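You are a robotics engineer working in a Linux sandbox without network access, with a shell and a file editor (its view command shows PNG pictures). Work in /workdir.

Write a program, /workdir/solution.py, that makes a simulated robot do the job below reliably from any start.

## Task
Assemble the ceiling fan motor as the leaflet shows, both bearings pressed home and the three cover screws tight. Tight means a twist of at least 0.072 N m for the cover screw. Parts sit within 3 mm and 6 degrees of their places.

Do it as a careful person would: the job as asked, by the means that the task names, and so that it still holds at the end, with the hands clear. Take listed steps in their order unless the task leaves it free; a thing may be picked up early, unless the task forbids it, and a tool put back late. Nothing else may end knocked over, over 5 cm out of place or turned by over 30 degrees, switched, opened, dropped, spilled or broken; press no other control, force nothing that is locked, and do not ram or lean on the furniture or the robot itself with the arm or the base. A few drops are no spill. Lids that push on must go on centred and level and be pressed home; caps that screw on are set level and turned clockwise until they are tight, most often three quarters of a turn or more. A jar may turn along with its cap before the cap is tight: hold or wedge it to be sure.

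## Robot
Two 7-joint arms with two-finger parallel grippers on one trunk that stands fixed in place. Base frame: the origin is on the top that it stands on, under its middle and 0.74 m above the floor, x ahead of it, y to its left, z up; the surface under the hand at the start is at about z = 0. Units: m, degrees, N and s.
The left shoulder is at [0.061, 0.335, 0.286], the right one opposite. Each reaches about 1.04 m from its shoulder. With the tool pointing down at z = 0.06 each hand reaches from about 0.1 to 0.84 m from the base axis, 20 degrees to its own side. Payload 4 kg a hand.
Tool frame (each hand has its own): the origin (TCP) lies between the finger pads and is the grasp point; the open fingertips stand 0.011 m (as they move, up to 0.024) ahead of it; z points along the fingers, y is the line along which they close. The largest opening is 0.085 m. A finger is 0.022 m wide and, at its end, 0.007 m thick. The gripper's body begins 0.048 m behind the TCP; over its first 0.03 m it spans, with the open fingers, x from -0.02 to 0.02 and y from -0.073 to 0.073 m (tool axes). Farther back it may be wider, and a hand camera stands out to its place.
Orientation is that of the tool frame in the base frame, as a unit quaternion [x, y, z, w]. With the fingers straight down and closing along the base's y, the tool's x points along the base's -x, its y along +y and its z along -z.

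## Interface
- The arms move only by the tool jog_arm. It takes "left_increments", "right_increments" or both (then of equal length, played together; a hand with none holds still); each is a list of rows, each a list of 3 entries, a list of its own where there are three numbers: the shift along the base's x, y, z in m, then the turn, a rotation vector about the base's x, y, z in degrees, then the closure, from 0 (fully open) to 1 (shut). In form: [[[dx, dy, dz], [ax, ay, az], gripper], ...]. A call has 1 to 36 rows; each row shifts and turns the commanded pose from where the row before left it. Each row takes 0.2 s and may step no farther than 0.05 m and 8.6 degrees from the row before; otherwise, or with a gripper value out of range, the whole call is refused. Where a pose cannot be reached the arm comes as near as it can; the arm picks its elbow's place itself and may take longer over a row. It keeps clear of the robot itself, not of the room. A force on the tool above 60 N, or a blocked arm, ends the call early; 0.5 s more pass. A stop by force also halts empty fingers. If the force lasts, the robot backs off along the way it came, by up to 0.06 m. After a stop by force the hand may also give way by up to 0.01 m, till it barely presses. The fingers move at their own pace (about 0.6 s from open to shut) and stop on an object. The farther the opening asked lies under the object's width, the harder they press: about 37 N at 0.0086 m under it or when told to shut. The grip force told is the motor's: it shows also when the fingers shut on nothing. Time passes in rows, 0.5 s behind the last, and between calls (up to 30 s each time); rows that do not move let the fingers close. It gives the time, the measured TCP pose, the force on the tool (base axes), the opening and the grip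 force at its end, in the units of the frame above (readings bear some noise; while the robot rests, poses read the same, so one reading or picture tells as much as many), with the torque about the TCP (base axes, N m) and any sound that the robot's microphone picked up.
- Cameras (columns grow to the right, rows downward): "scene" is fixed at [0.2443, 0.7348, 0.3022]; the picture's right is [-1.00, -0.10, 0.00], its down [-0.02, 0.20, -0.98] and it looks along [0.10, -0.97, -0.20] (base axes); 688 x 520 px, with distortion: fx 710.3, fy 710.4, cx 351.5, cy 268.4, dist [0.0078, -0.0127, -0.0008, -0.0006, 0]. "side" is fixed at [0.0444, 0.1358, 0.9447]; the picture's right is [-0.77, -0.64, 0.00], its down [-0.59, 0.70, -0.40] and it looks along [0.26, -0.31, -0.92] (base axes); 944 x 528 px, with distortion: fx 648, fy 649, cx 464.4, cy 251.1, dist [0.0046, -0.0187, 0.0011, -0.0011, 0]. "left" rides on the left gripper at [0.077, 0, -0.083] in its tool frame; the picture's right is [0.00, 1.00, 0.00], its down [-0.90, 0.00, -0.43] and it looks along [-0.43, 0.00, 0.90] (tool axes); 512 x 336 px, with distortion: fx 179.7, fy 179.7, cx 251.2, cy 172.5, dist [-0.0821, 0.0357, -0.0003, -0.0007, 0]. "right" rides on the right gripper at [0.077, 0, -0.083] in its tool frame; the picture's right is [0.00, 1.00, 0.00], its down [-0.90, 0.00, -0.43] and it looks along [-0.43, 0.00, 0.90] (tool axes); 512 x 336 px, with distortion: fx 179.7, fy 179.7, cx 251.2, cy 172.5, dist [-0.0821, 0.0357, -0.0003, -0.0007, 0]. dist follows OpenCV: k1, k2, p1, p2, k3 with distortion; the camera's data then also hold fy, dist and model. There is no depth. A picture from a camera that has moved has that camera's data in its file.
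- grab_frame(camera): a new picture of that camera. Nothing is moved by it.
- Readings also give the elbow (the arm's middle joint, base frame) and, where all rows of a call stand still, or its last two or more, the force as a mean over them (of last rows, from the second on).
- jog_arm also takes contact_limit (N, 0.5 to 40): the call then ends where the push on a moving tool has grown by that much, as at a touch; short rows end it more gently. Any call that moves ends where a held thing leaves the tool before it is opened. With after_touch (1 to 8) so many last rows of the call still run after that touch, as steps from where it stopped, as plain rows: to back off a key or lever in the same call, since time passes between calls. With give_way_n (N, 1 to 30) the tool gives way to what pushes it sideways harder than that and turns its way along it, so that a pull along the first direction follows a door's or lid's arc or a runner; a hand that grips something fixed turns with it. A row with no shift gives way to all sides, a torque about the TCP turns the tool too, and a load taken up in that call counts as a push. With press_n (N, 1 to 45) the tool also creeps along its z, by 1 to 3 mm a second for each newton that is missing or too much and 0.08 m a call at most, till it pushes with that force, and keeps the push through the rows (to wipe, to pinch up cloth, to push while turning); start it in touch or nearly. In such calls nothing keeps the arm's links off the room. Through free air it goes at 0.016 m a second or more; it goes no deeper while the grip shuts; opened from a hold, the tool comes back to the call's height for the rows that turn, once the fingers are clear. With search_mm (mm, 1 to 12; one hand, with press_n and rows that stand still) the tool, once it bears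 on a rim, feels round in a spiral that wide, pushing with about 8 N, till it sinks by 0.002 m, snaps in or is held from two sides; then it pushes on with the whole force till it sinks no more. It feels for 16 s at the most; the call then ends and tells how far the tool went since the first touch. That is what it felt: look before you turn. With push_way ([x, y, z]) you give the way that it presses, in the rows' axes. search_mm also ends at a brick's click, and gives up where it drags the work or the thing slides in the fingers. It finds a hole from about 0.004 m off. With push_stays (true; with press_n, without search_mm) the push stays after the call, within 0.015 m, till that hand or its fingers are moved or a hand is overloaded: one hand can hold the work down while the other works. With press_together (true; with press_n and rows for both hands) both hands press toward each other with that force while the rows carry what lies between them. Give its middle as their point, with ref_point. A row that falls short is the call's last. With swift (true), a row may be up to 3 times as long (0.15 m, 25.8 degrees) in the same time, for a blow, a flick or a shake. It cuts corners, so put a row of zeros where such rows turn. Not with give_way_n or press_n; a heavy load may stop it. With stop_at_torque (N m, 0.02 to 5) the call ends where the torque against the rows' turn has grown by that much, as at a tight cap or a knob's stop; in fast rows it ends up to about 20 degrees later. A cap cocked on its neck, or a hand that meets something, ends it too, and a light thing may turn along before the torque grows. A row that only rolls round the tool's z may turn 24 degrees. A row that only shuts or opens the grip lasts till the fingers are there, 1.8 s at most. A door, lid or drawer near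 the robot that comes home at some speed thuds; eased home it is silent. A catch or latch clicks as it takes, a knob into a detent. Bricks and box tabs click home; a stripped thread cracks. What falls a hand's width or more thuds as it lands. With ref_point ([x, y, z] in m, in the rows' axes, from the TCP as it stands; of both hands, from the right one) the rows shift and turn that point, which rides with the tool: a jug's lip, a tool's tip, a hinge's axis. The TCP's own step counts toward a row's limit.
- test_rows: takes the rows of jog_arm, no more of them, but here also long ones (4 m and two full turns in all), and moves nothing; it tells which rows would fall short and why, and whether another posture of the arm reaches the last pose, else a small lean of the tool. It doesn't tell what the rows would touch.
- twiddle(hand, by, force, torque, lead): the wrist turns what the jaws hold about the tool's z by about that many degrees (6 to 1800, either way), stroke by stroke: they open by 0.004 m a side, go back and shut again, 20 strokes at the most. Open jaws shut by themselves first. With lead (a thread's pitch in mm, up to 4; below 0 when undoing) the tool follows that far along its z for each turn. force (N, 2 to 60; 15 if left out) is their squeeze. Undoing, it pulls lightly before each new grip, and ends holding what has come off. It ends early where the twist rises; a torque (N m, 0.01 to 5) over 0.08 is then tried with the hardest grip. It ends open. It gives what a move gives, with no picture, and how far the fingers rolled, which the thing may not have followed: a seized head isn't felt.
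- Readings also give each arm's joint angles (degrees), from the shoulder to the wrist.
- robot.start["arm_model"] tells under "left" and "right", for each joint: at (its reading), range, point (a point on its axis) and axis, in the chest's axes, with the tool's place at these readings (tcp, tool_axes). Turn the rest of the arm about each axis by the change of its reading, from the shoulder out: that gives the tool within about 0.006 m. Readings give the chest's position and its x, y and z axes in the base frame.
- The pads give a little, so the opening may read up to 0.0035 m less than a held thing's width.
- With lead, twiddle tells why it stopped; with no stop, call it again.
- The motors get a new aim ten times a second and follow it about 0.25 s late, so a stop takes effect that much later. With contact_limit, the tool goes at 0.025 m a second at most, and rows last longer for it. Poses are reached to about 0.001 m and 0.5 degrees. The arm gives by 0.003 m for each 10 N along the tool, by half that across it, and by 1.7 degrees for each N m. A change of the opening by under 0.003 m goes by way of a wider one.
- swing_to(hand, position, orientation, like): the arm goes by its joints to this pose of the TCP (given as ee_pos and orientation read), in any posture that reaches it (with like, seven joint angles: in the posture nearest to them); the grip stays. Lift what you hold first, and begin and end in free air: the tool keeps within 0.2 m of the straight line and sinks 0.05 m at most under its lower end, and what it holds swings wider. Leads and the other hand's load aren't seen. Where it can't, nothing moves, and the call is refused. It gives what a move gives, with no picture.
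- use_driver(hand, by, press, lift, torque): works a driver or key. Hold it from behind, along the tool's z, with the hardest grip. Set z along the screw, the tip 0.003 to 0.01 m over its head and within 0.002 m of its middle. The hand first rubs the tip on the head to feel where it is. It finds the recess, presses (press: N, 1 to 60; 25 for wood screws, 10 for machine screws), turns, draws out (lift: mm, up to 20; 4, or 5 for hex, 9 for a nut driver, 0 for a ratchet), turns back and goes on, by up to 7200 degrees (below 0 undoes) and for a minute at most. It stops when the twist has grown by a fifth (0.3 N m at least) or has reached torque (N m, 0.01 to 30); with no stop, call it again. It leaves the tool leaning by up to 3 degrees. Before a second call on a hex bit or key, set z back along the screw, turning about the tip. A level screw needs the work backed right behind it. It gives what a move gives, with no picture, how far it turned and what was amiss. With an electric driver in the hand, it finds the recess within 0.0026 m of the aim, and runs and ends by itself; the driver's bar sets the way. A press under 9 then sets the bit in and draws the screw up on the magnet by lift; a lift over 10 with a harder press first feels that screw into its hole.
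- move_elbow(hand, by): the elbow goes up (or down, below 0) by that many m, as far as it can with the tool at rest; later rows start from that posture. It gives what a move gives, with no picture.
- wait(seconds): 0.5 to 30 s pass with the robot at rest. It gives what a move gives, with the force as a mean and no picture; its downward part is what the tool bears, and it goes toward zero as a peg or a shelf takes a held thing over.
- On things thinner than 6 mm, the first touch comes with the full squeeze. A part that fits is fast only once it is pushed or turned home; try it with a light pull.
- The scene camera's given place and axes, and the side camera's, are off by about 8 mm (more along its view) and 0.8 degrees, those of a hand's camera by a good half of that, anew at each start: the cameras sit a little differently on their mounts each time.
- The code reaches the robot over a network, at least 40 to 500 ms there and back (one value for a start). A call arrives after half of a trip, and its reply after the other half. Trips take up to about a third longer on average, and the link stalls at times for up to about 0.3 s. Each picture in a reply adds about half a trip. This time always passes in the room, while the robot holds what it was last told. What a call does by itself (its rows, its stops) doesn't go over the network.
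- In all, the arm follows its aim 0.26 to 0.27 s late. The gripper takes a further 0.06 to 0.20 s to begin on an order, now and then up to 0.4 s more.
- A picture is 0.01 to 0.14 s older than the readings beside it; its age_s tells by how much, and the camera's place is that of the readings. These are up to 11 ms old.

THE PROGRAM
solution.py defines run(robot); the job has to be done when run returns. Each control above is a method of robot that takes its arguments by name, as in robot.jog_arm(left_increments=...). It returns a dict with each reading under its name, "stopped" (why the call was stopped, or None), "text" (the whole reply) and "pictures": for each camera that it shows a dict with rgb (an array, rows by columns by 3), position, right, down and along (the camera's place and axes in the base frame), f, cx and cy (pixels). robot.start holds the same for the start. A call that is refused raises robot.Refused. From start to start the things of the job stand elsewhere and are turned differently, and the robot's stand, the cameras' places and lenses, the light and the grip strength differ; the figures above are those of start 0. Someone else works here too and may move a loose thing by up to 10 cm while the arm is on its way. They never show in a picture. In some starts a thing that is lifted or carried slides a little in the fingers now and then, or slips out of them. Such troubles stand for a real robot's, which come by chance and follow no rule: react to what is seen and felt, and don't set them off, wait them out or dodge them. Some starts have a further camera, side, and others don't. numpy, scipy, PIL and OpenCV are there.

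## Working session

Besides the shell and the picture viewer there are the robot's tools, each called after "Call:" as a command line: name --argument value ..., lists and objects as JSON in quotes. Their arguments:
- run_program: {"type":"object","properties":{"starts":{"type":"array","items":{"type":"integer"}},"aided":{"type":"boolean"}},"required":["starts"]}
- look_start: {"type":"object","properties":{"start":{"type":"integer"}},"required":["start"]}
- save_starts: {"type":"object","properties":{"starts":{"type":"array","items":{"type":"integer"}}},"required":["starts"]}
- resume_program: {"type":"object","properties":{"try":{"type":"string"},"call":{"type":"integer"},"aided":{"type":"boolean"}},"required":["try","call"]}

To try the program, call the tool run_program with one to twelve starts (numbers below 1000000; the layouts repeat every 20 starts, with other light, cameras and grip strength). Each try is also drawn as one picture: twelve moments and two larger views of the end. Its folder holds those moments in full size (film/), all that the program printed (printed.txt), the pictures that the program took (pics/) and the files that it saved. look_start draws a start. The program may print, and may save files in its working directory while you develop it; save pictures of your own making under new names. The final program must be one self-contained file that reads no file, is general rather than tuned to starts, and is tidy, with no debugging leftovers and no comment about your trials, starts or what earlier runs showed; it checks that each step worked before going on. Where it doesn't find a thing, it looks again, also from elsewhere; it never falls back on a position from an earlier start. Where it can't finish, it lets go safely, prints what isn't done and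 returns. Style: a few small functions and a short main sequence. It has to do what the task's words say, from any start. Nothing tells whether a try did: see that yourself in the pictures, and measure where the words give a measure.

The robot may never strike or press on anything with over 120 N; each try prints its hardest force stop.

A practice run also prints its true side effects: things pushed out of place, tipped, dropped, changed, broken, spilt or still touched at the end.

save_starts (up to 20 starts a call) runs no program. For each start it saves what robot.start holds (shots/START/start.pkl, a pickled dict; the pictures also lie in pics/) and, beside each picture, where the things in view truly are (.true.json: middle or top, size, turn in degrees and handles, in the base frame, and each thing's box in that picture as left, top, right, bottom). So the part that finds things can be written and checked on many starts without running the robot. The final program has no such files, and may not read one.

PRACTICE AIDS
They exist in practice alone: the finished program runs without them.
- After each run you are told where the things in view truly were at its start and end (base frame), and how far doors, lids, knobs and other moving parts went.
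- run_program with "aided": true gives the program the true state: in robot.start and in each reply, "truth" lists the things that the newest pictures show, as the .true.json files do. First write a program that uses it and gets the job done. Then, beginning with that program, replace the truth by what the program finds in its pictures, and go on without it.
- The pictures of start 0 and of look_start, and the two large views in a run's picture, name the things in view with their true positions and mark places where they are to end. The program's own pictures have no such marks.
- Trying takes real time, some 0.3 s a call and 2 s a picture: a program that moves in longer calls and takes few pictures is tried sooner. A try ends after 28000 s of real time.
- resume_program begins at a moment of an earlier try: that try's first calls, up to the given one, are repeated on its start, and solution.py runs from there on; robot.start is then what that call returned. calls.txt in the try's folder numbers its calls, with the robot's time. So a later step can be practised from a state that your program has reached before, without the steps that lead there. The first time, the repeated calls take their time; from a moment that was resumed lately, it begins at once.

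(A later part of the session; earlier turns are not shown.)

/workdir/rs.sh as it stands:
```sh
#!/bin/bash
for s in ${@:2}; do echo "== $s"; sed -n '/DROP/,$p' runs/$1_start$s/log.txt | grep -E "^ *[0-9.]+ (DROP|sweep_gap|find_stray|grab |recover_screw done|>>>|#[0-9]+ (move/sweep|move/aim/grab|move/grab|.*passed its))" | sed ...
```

Call:
run_program --starts '[124,103,122,0,129,8]' --aided true

```text
start 124: the program ran to its end; ended at 1513 s after 913 calls; force stops 0; side effects: none; picture: runs/038_start124/film.png
truly, at the start (base frame, m): rotor ring middle [0.263, -0.294, 0.009], turned -158.0 degrees; wound stator middle [0.472, -0.374, 0.056], turned -107.0 degrees; upper motor cover middle [0.369, 0.144, 0.021], turned -82.0 degrees; grey dust seal middle [0.102, -0.246, 0.005], turned 139.0 degrees; small black bearing middle [0.159, 0.043, 0.005], turned -87.0 degrees; large red bearing middle [0.229, -0.145, 0.006], turned -35.0 degrees; cover screw middle [0.505, -0.035, 0.041], turned -90.0 degrees; cover screw middle [0.505, -0.065, 0.041], turned -90.0 degrees; cover screw middle [0.505, -0.095, 0.041], turned -90.0 degrees; yellow screwdriver middle [0.505, -0.128, 0.083], turned -90.0 degrees; stator block middle [0.45, -0.29, 0.008], turned -90.0 degrees; yellow sleeve middle [0.32, 0.31, 0.03], turned -90.0 degrees; black sleeve middle [0.32, 0.35, 0.03], turned -90.0 degrees; ceiling fan motor leaflet middle [0.633, -0.068, 0.133], turned -90.0 degrees; lower motor cover middle [0.36, -0.08, 0.018], turned -90.0 degrees; red sleeve middle [0.32, 0.39, 0.03], turned -90.0 degrees
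truly, at the end (base frame, m): rotor ring middle [0.263, -0.294, 0.009], turned -158.0 degrees; wound stator middle [0.472, -0.374, 0.056], turned -107.0 degrees; upper motor cover middle [0.36, -0.08, 0.057], turned -90.0 degrees; grey dust seal middle [0.102, -0.246, 0.005], turned 139.0 degrees; small black bearing middle [0.159, 0.043, 0.005], turned -87.0 degrees; large red bearing middle [0.229, -0.145, 0.006], turned -35.0 degrees; cover screw middle [0.286, -0.08, 0.043], turned -131.0 degrees; cover screw middle [0.397, -0.144, 0.043], turned 154.0 degrees; cover screw middle [0.397, -0.015, 0.043], turned 15.0 degrees; lower motor cover middle [0.36, -0.08, 0.018], turned -90.0 degrees; yellow screwdriver middle [0.503, -0.129, 0.083], turned -83.0 degrees; ceiling fan motor leaflet middle [0.637, -0.067, 0.133], turned -90.0 degrees; stator block middle [0.45, -0.29, 0.008], turned -90.0 degrees; yellow sleeve middle [0.32, 0.31, 0.03], turned -90.0 degrees; large stator middle [0.36, 0.57, 0.061], turned -90.0 degrees; black sleeve middle [0.32, 0.35, 0.03], turned -90.0 degrees
0 ok 625.9
1 ok 1055.1
2 ok 1512.8

start 103: the program ran to its end; ended at 1328 s after 838 calls; force stops 0; side effects: none; picture: runs/038_start103/film.png
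truly, at the start (base frame, m): rotor ring middle [0.57, -0.62, 0.009], turned 57.0 degrees; wound stator middle [0.703, -0.347, 0.056], turned -118.0 degrees; upper motor cover middle [0.375, -0.161, 0.021], turned 57.0 degrees; grey dust seal middle [0.591, -0.45, 0.005], turned -77.0 degrees; small black bearing middle [0.345, -0.43, 0.005], turned 101.0 degrees; large red bearing middle [0.439, -0.487, 0.006], turned -173.0 degrees; cover screw middle [0.594, -0.163, 0.041], turned -45.0 degrees; cover screw middle [0.615, -0.184, 0.041], turned -45.0 degrees; cover screw middle [0.636, -0.205, 0.041], turned -45.0 degrees; yellow sleeve middle [0.219, -0.049, 0.03], turned -45.0 degrees; black sleeve middle [0.191, -0.021, 0.03], turned -45.0 degrees; red sleeve middle [0.163, 0.007, 0.03], turned -45.0 degrees; shielded bearing middle [0.24, 0.099, 0.005], turned -45.0 degrees; sleeve rack middle [0.177, -0.007, 0.014], turned -45.0 degrees; blue sleeve middle [0.134, 0.035, 0.03], turned -45.0 degrees; yellow screwdriver middle [0.66, -0.228, 0.083], turned -45.0 degrees
truly, at the end (base frame, m): rotor ring middle [0.57, -0.62, 0.009], turned 57.0 degrees; wound stator middle [0.703, -0.347, 0.056], turned -118.0 degrees; upper motor cover middle [0.525, -0.296, 0.057], turned 76.0 degrees; grey dust seal middle [0.591, -0.45, 0.005], turned -77.0 degrees; small black bearing middle [0.345, -0.43, 0.005], turned 101.0 degrees; large red bearing middle [0.439, -0.487, 0.006], turned -173.0 degrees; cover screw middle [0.473, -0.35, 0.043], turned -31.0 degrees; cover screw middle [0.596, -0.314, 0.043], turned -152.0 degrees; lower motor cover middle [0.525, -0.296, 0.018], turned -44.0 degrees; stator leaflet middle [0.257, 0.356, 0.133], turned -45.0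 degrees; yellow screwdriver middle [0.614, -0.139, 0.022], turned 39.0 degrees; ceiling fan motor leaflet middle [0.714, -0.088, 0.133], turned -45.0 degrees; shielded bearing middle [0.24, 0.099, 0.005], turned -45.0 degrees
0 Trouble stopped in row 20 (right hand): the held thing left the tool; the commanded pose is now the measured one
0 ok 677.5
1 Trouble stopped in row 12 (right hand): the held thing left the tool; the commanded pose is now the measured one
1 ok 965.2
2 Trouble stopped in row 8 (right hand): the held thing left the tool; the commanded pose is now the measured one
2 Trouble the fingers missed the screwdriver
2 Trouble the fingers missed the screwdriver

start 122: the program ran to its end; ended at 1939 s after 1170 calls; force stops 0; side effects: none; picture: runs/038_start122/film.png
truly, at the start (base frame, m): rotor ring middle [0.187, -0.592, 0.009], turned 164.0 degrees; wound stator middle [0.459, -0.609, 0.056], turned -86.0 degrees; upper motor cover middle [0.423, -0.142, 0.021], turned -79.0 degrees; grey dust seal middle [0.151, -0.381, 0.005], turned 120.0 degrees; small black bearing middle [0.288, -0.184, 0.005], turned 179.0 degrees; large red bearing middle [0.207, -0.23, 0.006], turned -36.0 degrees; cover screw middle [0.505, -0.335, 0.041], turned -90.0 degrees; cover screw middle [0.505, -0.365, 0.041], turned -90.0 degrees; cover screw middle [0.505, -0.395, 0.041], turned -90.0 degrees; yellow screwdriver middle [0.505, -0.428, 0.083], turned -90.0 degrees; stator block middle [0.473, -0.518, 0.008], turned -91.0 degrees; ceiling fan motor leaflet middle [0.637, -0.38, 0.133], turned -90.0 degrees; shielded bearing middle [0.44, 0.1, 0.005], turned -90.0 degrees; yellow sleeve middle [0.32, 0.01, 0.03], turned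 -90.0 degrees; lower motor cover middle [0.36, -0.38, 0.018], turned -90.0 degrees; black sleeve middle [0.32, 0.05, 0.03], turned -90.0 degrees
truly, at the end (base frame, m): rotor ring middle [0.187, -0.592, 0.009], turned 164.0 degrees; wound stator middle [0.459, -0.609, 0.056], turned -86.0 degrees; upper motor cover middle [0.362, -0.385, 0.057], turned -91.0 degrees; grey dust seal middle [0.151, -0.381, 0.005], turned 120.0 degrees; small black bearing middle [0.288, -0.184, 0.005], turned 179.0 degrees; large red bearing middle [0.207, -0.23, 0.006], turned -36.0 degrees; cover screw middle [0.287, -0.383, 0.044], turned -139.0 degrees; cover screw middle [0.398, -0.449, 0.044], turned -137.0 degrees; cover screw middle [0.399, -0.322, 0.044], turned -133.0 degrees; lower motor cover middle [0.36, -0.38, 0.018], turned -90.0 degrees; yellow screwdriver middle [0.502, -0.429, 0.082], turned -93.0 degrees; stator block middle [0.473, -0.519, 0.008], turned -91.0 degrees; ceiling fan motor leaflet middle [0.64, -0.379, 0.133], turned -89.0 degrees; yellow sleeve middle [0.32, 0.01, 0.03], turned -90.0 degrees; black sleeve middle [0.32, 0.05, 0.03], turned -90.0 degrees; sleeve rack middle [0.32, 0.07, 0.014], turned -90.0 degrees
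0 ok 615.2
1 Trouble the arm falls short
1 ok 993.1
2 Trouble the fingers did not get the stray screw
2 Trouble there is no room for the hand at the stray screw
2 ok 1939.3

start 0: the program ran to its end; ended at 1592 s after 968 calls; force stops 0; side effects: none; picture: runs/038_start0/film.png
truly, at the start (base frame, m): rotor ring middle [0.251, -0.306, 0.009], turned 102.0 degrees; wound stator middle [0.43, -0.264, 0.061], turned -81.0 degrees; upper motor cover middle [0.415, 0.145, 0.021], turned -70.0 degrees; grey dust seal middle [0.231, -0.133, 0.005], turned 180.0 degrees; small black bearing middle [0.201, 0.006, 0.005], turned 68.0 degrees; large red bearing middle [0.187, 0.086, 0.006], turned 75.0 degrees; cover screw middle [0.505, -0.035, 0.041], turned -90.0 degrees; cover screw middle [0.505, -0.065, 0.041], turned -90.0 degrees; cover screw middle [0.505, -0.095, 0.041], turned -90.0 degrees; yellow screwdriver middle [0.505, -0.128, 0.083], turned -90.0 degrees; stator block middle [0.43, -0.264, 0.008], turned -81.0 degrees; ceiling fan motor leaflet middle [0.637, -0.08, 0.133], turned -90.0 degrees; lower motor cover middle [0.36, -0.08, 0.018], turned -90.0 degrees; yellow sleeve middle [0.32, 0.31, 0.03], turned -90.0 degrees; black sleeve middle [0.32, 0.35, 0.03], turned -90.0 degrees; shielded bearing middle [0.44, 0.4, 0.005], turned -90.0 degrees
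truly, at the end (base frame, m): rotor ring middle [0.251, -0.306, 0.009], turned 102.0 degrees; wound stator middle [0.43, -0.264, 0.061], turned -81.0 degrees; upper motor cover middle [0.359, -0.08, 0.057], turned -89.0 degrees; grey dust seal middle [0.231, -0.133, 0.005], turned 180.0 degrees; small black bearing middle [0.201, 0.006, 0.005], turned 68.0 degrees; large red bearing middle [0.187, 0.086, 0.006], turned 75.0 degrees; cover screw middle [0.286, -0.081, 0.043], turned 5.0 degrees; cover screw middle [0.398, -0.144, 0.043], turned 20.0 degrees; cover screw middle [0.396, -0.016, 0.043], turned -33.0 degrees; lower motor cover middle [0.36, -0.08, 0.018], turned -89.0 degrees; yellow screwdriver middle [0.508, -0.129, 0.082], turned -91.0 degrees; stator block middle [0.43, -0.264, 0.008], turned -81.0 degrees; ceiling fan motor leaflet middle [0.639, -0.08, 0.133], turned -91.0 degrees; yellow sleeve middle [0.32, 0.31, 0.03], turned -90.0 degrees; large stator middle [0.36, 0.57, 0.061], turned -90.0 degrees; black sleeve middle [0.32, 0.35, 0.03], turned -90.0 degrees
0 Trouble there is no room for the hand at the stray screw
0 ok 824.3
1 ok 1109.4
2 ok 1592.2

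start 129: the program ran to its end; ended at 1456 s after 782 calls; force stops 0; side effects: none; picture: runs/038_start129/film.png
truly, at the start (base frame, m): rotor ring middle [0.589, -0.619, 0.009], turned -111.0 degrees; wound stator middle [0.736, -0.399, 0.061], turned -35.0 degrees; upper motor cover middle [0.385, -0.112, 0.021], turned -34.0 degrees; grey dust seal middle [0.495, -0.445, 0.005], turned -78.0 degrees; small black bearing middle [0.311, -0.338, 0.005], turned 167.0 degrees; large red bearing middle [0.221, -0.361, 0.006], turned 129.0 degrees; lower motor cover middle [0.523, -0.297, 0.018], turned -45.0 degrees; yellow screwdriver middle [0.66, -0.228, 0.083], turned -45.0 degrees; ceiling fan motor leaflet middle [0.717, -0.1, 0.133], turned -43.0 degrees; yellow sleeve middle [0.219, -0.049, 0.03], turned -45.0 degrees; stator block middle [0.736, -0.399, 0.008], turned -35.0 degrees; black sleeve middle [0.191, -0.021, 0.03], turned -45.0 degrees; shielded bearing middle [0.24, 0.099, 0.005], turned -45.0 degrees; red sleeve middle [0.163, 0.007, 0.03], turned -45.0 degrees
truly, at the end (base frame, m): rotor ring middle [0.589, -0.619, 0.009], turned -111.0 degrees; wound stator middle [0.736, -0.399, 0.061], turned -35.0 degrees; upper motor cover middle [0.524, -0.294, 0.057], turned -45.0 degrees; grey dust seal middle [0.495, -0.445, 0.005], turned -78.0 degrees; small black bearing middle [0.311, -0.338, 0.005], turned 167.0 degrees; large red bearing middle [0.221, -0.361, 0.006], turned 129.0 degrees; cover screw middle [0.472, -0.347, 0.044], turned 106.0 degrees; cover screw middle [0.596, -0.313, 0.044], turned -64.0 degrees; cover screw middle [0.505, -0.222, 0.044], turned -10.0 degrees; lower motor cover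 middle [0.523, -0.297, 0.018], turned -45.0 degrees; yellow screwdriver middle [0.661, -0.227, 0.082], turned -45.0 degrees; yellow sleeve middle [0.219, -0.049, 0.03], turned -45.0 degrees; ceiling fan motor leaflet middle [0.727, -0.092, 0.133], turned -46.0 degrees; black sleeve middle [0.191, -0.021, 0.03], turned -45.0 degrees; stator leaflet middle [0.257, 0.356, 0.133], turned -45.0 degrees; stator block middle [0.736, -0.399, 0.008], turned -35.0 degrees
0 Trouble the fingers did not get the stray screw
0 ok 738.1
1 ok 1224.7
2 ok 1455.4

start 8: the program ran to its end; ended at 1279 s after 767 calls; force stops 0; side effects: none; picture: runs/038_start8/film.png
truly, at the start (base frame, m): rotor ring middle [0.163, -0.57, 0.009], turned 28.0 degrees; wound stator middle [0.415, -0.609, 0.056], turned 65.0 degrees; upper motor cover middle [0.411, -0.178, 0.021], turned 81.0 degrees; grey dust seal middle [0.133, -0.398, 0.005], turned 57.0 degrees; small black bearing middle [0.251, -0.238, 0.005], turned -26.0 degrees; large red bearing middle [0.174, -0.312, 0.006], turned 140.0 degrees; cover screw middle [0.505, -0.335, 0.041], turned -90.0 degrees; cover screw middle [0.505, -0.365, 0.041], turned -90.0 degrees; cover screw middle [0.505, -0.395, 0.041], turned -90.0 degrees; yellow screwdriver middle [0.505, -0.428, 0.083], turned -90.0 degrees; stator block middle [0.471, -0.532, 0.008], turned -107.0 degrees; ceiling fan motor leaflet middle [0.637, -0.38, 0.133], turned -90.0 degrees; lower motor cover middle [0.36, -0.38, 0.018], turned -90.0 degrees; yellow sleeve middle [0.32, 0.01, 0.03], turned -90.0 degrees; black sleeve middle [0.32, 0.05, 0.03], turned -90.0 degrees; red sleeve middle [0.32, 0.09, 0.03], turned -90.0 degrees
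truly, at the end (base frame, m): rotor ring middle [0.163, -0.57, 0.009], turned 28.0 degrees; wound stator middle [0.415, -0.609, 0.056], turned 65.0 degrees; upper motor cover middle [0.362, -0.379, 0.057], turned 30.0 degrees; grey dust seal middle [0.133, -0.398, 0.005], turned 57.0 degrees; small black bearing middle [0.251, -0.238, 0.005], turned -26.0 degrees; large red bearing middle [0.174, -0.312, 0.006], turned 140.0 degrees; cover screw middle [0.287, -0.379, 0.043], turned 117.0 degrees; cover screw middle [0.398, -0.443, 0.043], turned 44.0 degrees; cover screw middle [0.398, -0.315, 0.043], turned -43.0 degrees; lower motor cover middle [0.361, -0.379, 0.018], turned -90.0 degrees; yellow screwdriver middle [0.507, -0.429, 0.083], turned -89.0 degrees; stator block middle [0.471, -0.532, 0.008], turned -107.0 degrees; ceiling fan motor leaflet middle [0.641, -0.38, 0.133], turned -91.0 degrees; yellow sleeve middle [0.32, 0.01, 0.03], turned -90.0 degrees; black sleeve middle [0.32, 0.05, 0.03], turned -90.0 degrees; sleeve rack middle [0.32, 0.07, 0.014], turned -90.0 degrees
0 ok 598.6
1 ok 1056.2
2 ok 1278.6
```

```bash
cd /workdir; ./rs.sh 038 124 103 122 0 129 8
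```

```text
== 124
 218.9 DROP [173, 2, 54]
 236.9 find_stray [144, 45, 41] [([174, 2, 8], 11), ]
 255.3 grab X w 0.0002
 275.6 grab X w 0.0
 427.3 sweep_gap [([168, 123, 4], 78), ]
 442.3 find_stray [165, 121, 0] [([168, 123, 4], 78), ]
 464.8 grab w 0.0092 roll 141 tilt 0 [(([-4.9, 0.2, 20.3]), 77)]
 505.0 grab w 0.0089 roll 8 tilt 60 [(([-5.3, 0.7, 27. ]), 82)]
 571.7 recover_screw done
 625.9 >>> 0 ok 625.9
 674.5 DROP [199, 18, 118]
 691.9 find_stray [144, 14, 41] [([171, 20, 8], 71), ]
 711.4 grab X w 0.0
 731.9 grab X w 0.0
 808.9 #496 move/sweep_gap/take_stray contac=5 [0.5335, -0.157, 0.131] F [0.4, 0.1, -0.1] w 0.0263 row 13: touch {}
 884.1 sweep_gap [([164, 102, 4], 78), ]
 899.3 find_stray [162, 101, 0] [([164, 102, 4], 78), ]
 921.5 grab w 0.0089 roll 142 tilt 0 [(([-4.6, 0.6, 20.3]), 78)]
 961.5 grab w 0.0095 roll 3 tilt 59 [(([-4.2, 0.8, 27.4]), 78)]
 994.1 recover_screw done
1055.1 >>> 1 ok 1055.1
1098.2 DROP [172, 41, 55]
1115.7 find_stray [144, -15, 41] [([37, -64, 43], 0), ([173, 41, 8], 0)]
1135.3 grab X w 0.0
1155.4 grab X w 0.0
1310.2 sweep_gap [([37, -64, 43], 0), ([166, 116, 4], 78)]
1325.3 find_stray [163, 116, 0] [([37, -64, 43], 0), ([166, 116, 4], 78)]
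1348.4 grab w 0.0167 roll 141 tilt 0 [(([-5.1, -0.1, 20.6]), 80)]
1388.5 grab w 0.0089 roll 83 tilt 0 [(([ 6.2, 0.7, 20.9]), 80)]
1423.0 grab w 0.0087 roll 0 tilt 60 [(([-6.4, 0.3, 26.6]), 78)]
== 103
 196.8 DROP [173, 56, 54]
 213.9 find_stray [144, 45, 41] [([174, 56, 8], 0), ]
 236.2 grab X w 0.0001
 256.0 grab X w 0.0001
 408.6 sweep_gap [([169, 120, 3], 78), ]
 423.1 find_stray [177, 120, 0] [([169, 120, 3], 78), ]
 451.8 grab w 0.0092 roll -161 tilt 0 [(([-2.8, 1. , 20.4]), 74)]
 456.6 >>> 0 Trouble stopped in row 20 (right hand): the held thing left the tool; the commanded pose is now the measured one
 478.6 find_stray [137, 188, 0] [([137, 189, 3], 78), ]
 501.4 grab w 0.0170 roll 42 tilt 0 [(([ 1.8, 0.5, 19.5]), 88)]
 538.9 grab w 0.0090 roll -117 tilt 0 [(([ 5.5, -0.3, 19.9]), 83)]
 572.8 grab w 0.0091 roll 7 tilt 59 [(([-5.3, -0.3, 26.8]), 86)]
 626.1 recover_screw done
 677.5 >>> 0 ok 677.5
 711.4 DROP [116, 13, 54]
 728.4 find_stray [117, 12, 0] [([116, 15, 8], 0), ]
 751.9 grab w 0.0090 roll 31 tilt 8 [(([ 5.3, -1.5, 19.4]), 11)]
 755.3 >>> 1 Trouble stopped in row 12 (right hand): the held thing left the tool; the commanded pose is now the measured one
 778.0 find_stray [108, 271, 0] [([108, 275, 8], 0), ]
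 800.8 grab w 0.0088 roll 33 tilt 0 [(([ 1.9, -0.5, 16.4]), 6)]
 835.0 grab w 0.0091 roll 28 tilt 0 [(([ 6.6, -0.5, 20.6]), 82)]
 866.6 grab w 0.0094 roll 3 tilt 60 [(([-5.1, 0.2, 26.6]), 78)]
 902.2 recover_screw done
 965.2 >>> 1 ok 965.2
1006.8 DROP [196, 0, 118]
1024.0 find_stray [142, -14, 41] [([37, -62, 43], 0), ([180, 4, 9], 137)]
1046.7 grab X w 0.0001
1064.7 grab X w 0.0002
1155.8 sweep_gap TROUBLE stopped in row 8 (right hand): the held thing left the tool; the commanded pose is now the measured one w
1155.8 >>> 2 Trouble stopped in row 8 (right hand): the held thing left the tool; the commanded pose is now the measured one
== 122
 211.7 DROP [173, 8, 54]
 229.5 find_stray [144, 45, 41] [([173, 8, 8], 0), ]
 249.1 grab X w 0.0001
 268.8 grab X w 0.0
 417.8 sweep_gap [([166, 114, 4], 78), ]
 432.8 find_stray [165, 114, 0] [([166, 114, 4], 78), ]
 454.4 grab w 0.0166 roll 173 tilt 0 [(([-2.8, -0.5, 21. ]), 92)]
 495.0 grab w 0.0087 roll 91 tilt 0 [(([ 7.2, -0.7, 20.1]), 78)]
 528.2 grab w 0.0088 roll 3 tilt 59 [(([-6.1, 0.7, 28.1]), 80)]
 561.2 recover_screw done
 615.2 >>> 0 ok 615.2
 651.9 DROP [116, 28, 54]
 669.5 find_stray [116, 25, 0] [([-75, 4, 44], 5), ([116, 29, 8], 0), ]
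 693.1 grab w 0.0087 roll 4 tilt 8 [(([ 4. , -0.3, 18.9]), 2)]
 731.8 grab w 0.0091 roll 3 tilt 59 [(([-5.7, -0.1, 27. ]), 82)]
 795.3 recover_screw done
 812.1 >>> 1 Trouble the arm falls short
 845.1 find_stray [143, 15, 41] [([-75, 4, 44], 5), ]
 867.2 grab w 0.0089 roll 50 tilt 0 [(([-1.1, -0.8, 23.5]), 0)]
 903.7 grab w 0.0088 roll 3 tilt 59 [(([-7. , -0.1, 24.8]), 83)]
 936.2 recover_screw done
 993.1 >>> 1 ok 993.1
1037.5 DROP [208, -5, 118]
1055.2 find_stray [99, -109, 0] [([-74, 4, 44], 5), ([34, -65, 44], 0), ([175, -6, 7], 115)]
1068.2 #687 move/aim/grab contac=5 [0.4606, -0.4889, 0.0423] F [-0.4, 0.0, 0.3] w 0.0299 row 2: touch {}
1073.5 grab X w 0.0001
1095.7 grab X w 0.0
1246.8 sweep_gap [([-74, 4, 44], 5), ([34, -65, 44], 0), ([170, 77, 4], 78)]
1262.3 find_stray [94, -122, 0] [([-74, 4, 44], 5), ([34, -65, 44], 0), ([170, 77, 4], 78)]
1274.5 #790 move/aim/grab contac=5 [0.4542, -0.5016, 0.0424] F [-0.6, -0.9, 0.6] w 0.0298 row 2: touch {}
== 0
 214.5 DROP [173, 41, 55]
 231.9 find_stray [145, 45, 41] [([174, 40, 8], 0), ]
 252.6 grab X w 0.0001
 273.1 grab X w 0.0
 347.5 #219 move/sweep_gap/take_stray contac=5 [0.5312, -0.1589, 0.1314] F [1.0, 0.4, 0.8] w 0.0261 row 13: touch {}
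 413.9 sweep_gap [([171, 78, 4], 78), ]
 428.8 find_stray [162, 82, 0] [([171, 78, 4], 78), ]
 428.8 grab TROUBLE there is no room for the hand at the stray screw w 0.0217
 428.8 >>> 0 Trouble there is no room for the hand at the stray screw
 455.2 find_stray [162, 82, 0] [([171, 78, 4], 78), ]
 455.2 grab TROUBLE there is no room for the hand at the stray screw w 0.0217
 478.8 grab X w 0.0001
 555.5 #333 move/sweep_gap/take_stray contac=5 [0.5325, -0.1578, 0.1306] F [0.6, -1.9, 0.1] w 0.0261 row 13: touch {}
 622.2 sweep_gap [([171, 121, 4], 78), ]
 637.4 find_stray [169, 120, 0] [([171, 121, 4], 78), ]
 658.5 grab w 0.0168 roll 141 tilt 0 [(([-6.9, -0.8, 20. ]), 91)]
 698.7 grab w 0.0085 roll 83 tilt 0 [(([ 6.6, 0.1, 20.7]), 78)]
 733.0 grab w 0.0093 roll 0 tilt 59 [(([-5.3, 0.7, 26.3]), 81)]
 765.9 recover_screw done
 824.3 >>> 0 ok 824.3
 870.1 DROP [106, 32, 55]
 888.6 find_stray [110, 31, 0] [([112, 31, 4], 78), ]
 912.8 grab w 0.0093 roll -34 tilt 8 [(([-2.1, -0.3, 21.1]), 81)]
 949.5 grab w 0.0088 roll -16 tilt 0 [(([-6. , 0.1, 20.5]), 82)]
 986.5 grab w 0.0087 roll 63 tilt 0 [(([ 5.6, 0.4, 20.4]), 79)]
1019.1 grab w 0.0089 roll 3 tilt 59 [(([-6.1, 0.1, 26.4]), 80)]
1051.8 recover_screw done
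1109.4 >>> 1 ok 1109.4
1155.4 DROP [194, 10, 120]
1173.1 find_stray [147, -15, 41] [([36, -65, 43], 0), ([178, -5, 8], 180)]
== 129
 235.4 DROP [201, 14, 120]
 255.1 find_stray [141, 45, 41] [([168, 12, 5], 93), ([141, 14, 41], 0), ]
 279.2 grab X w 0.0002
 302.0 grab X w 0.0
 471.3 sweep_gap [([166, 130, 4], 78), ([141, 14, 41], 0), ]
 487.9 find_stray [178, 111, 0] [([166, 130, 4], 78), ([141, 14, 41], 0), ]
 516.3 grab X w 0.0002
 516.3 >>> 0 Trouble the fingers did not get the stray screw
 547.5 find_stray [178, 130, 0] [([180, 131, 4], 78), ([141, 14, 41], 0), ]
 579.9 grab w 0.0085 roll -163 tilt 0 [(([-4.6, -1. , 20.9]), 78)]
 626.3 grab w 0.0088 roll -1 tilt 59 [(([-5.8, 1.1, 26.5]), 78)]
 675.3 recover_screw done
 738.1 >>> 0 ok 738.1
 785.3 DROP [174, 51, 53]
 804.3 find_stray [142, 14, 41] [([174, 51, 8], 0), ]
 829.3 grab X w 0.0002
 850.1 grab X w 0.0001
1019.6 sweep_gap [([182, 116, 3], 78), ]
1036.5 find_stray [178, 114, 0] [([182, 116, 3], 78), ]
1068.2 grab w 0.0088 roll -161 tilt 0 [(([-5. , -1.6, 21.9]), 77)]
1114.7 grab w 0.0085 roll -1 tilt 60 [(([-5.8, 0.3, 25.7]), 77)]
1162.2 recover_screw done
1224.7 >>> 1 ok 1224.7
1264.0 DROP [109, -1, 56]
1283.4 find_stray [110, 0, 0] [([37, -64, 44], 0), ([110, -2, 8], 0)]
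1310.2 grab w 0.0090 roll 32 tilt 8 [(([-2.9, 1. , 18.7]), 3)]
1353.8 grab w 0.0089 roll -5 tilt 60 [(([-5.2, 1.1, 27.5]), 77)]
1395.0 recover_screw done
1455.4 >>> 2 ok 1455.4
== 8
 218.6 DROP [196, 24, 118]
 236.7 find_stray [143, 45, 41] [([172, 27, 5], 63), ]
 257.2 grab X w 0.0
 277.4 grab X w 0.0
 431.9 sweep_gap [([170, 123, 4], 78), ]
 447.4 find_stray [168, 120, 0] [([170, 123, 4], 78), ]
 469.9 grab w 0.0087 roll 170 tilt 0 [(([-6. , 0.9, 19.8]), 78)]
 510.0 grab w 0.0092 roll 11 tilt 59 [(([-5.8, 0.1, 25.6]), 80)]
 544.6 recover_screw done
 598.6 >>> 0 ok 598.6
 638.1 DROP [174, 56, 54]
 656.2 find_stray [144, 15, 41] [([175, 57, 8], 0), ]
 679.0 grab X w 0.0001
 699.4 grab X w 0.0
 854.3 sweep_gap [([179, 125, 3], 78), ]
 870.0 find_stray [176, 124, 0] [([179, 125, 3], 78), ]
 891.2 grab w 0.0169 roll 170 tilt 0 [(([-5.7, -0.6, 19.9]), 78)]
 933.0 grab w 0.0093 roll 84 tilt 0 [(([ 6.7, 1.2, 20.5]), 78)]
 967.2 grab w 0.0088 roll -3 tilt 60 [(([-4.7, -0. , 27.9]), 78)]
1001.9 recover_screw done
1056.2 >>> 1 ok 1056.2
1094.8 DROP [117, -1, 52]
1113.1 find_stray [103, -2, 0] [([37, -63, 43], 0), ([103, 0, 4], 77)]
1136.8 grab w 0.0088 roll 6 tilt 8 [(([-5.9, -0.6, 21.9]), 78)]
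1178.0 grab w 0.0087 roll 4 tilt 60 [(([-4.8, -0. , 28.4]), 78)]
1212.7 recover_screw done
1278.6 >>> 2 ok 1278.6
```

```bash
cd /workdir && ./mk.sh && python lint.py solution.py | grep -v "unused local"; wc -l solution.py src/*.py; cat mk.sh; ls runs | tail -20
```

```text
1586 /workdir/solution.py
unused globals ['functools', 'partial', 'restore', 'set_screw', 'show', 'tighten']
  1586 solution.py
   195 src/cell.py
    74 src/collect.py
   144 src/dev.py
   219 src/job.py
    50 src/main.py
     7 src/main_dev.py
    59 src/main_drop.py
    12 src/main_reach.py
    10 src/main_x.py
   237 src/motion.py
   162 src/parts.py
   215 src/screws.py
   156 src/stray.py
   201 src/vision.py
    52 src/vision0.py
  3379 total
#!/bin/sh
cd /workdir; cat src/motion.py src/vision.py src/parts.py src/cell.py src/job.py src/screws.py src/stray.py src/main.py > solution.py
[ "$1" = final ] || cat src/dev.py src/${1:-main_dev}.py >> solution.py
cd /tmp && python -c "import sys; sys.path.insert(0,'/workdir'); import solution" && python -m pyflakes /workdir/solution.py 2>/dev/null; wc -l /workdir/solution.py
036_start126
036_start128
036_start129
036_start130
036_start131
036_start132
036_start136
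036_start137
037_start0
037_start103
037_start122
037_start124
037_start129
037_start8
038_start0
038_start103
038_start122
038_start124
038_start129
038_start8
```

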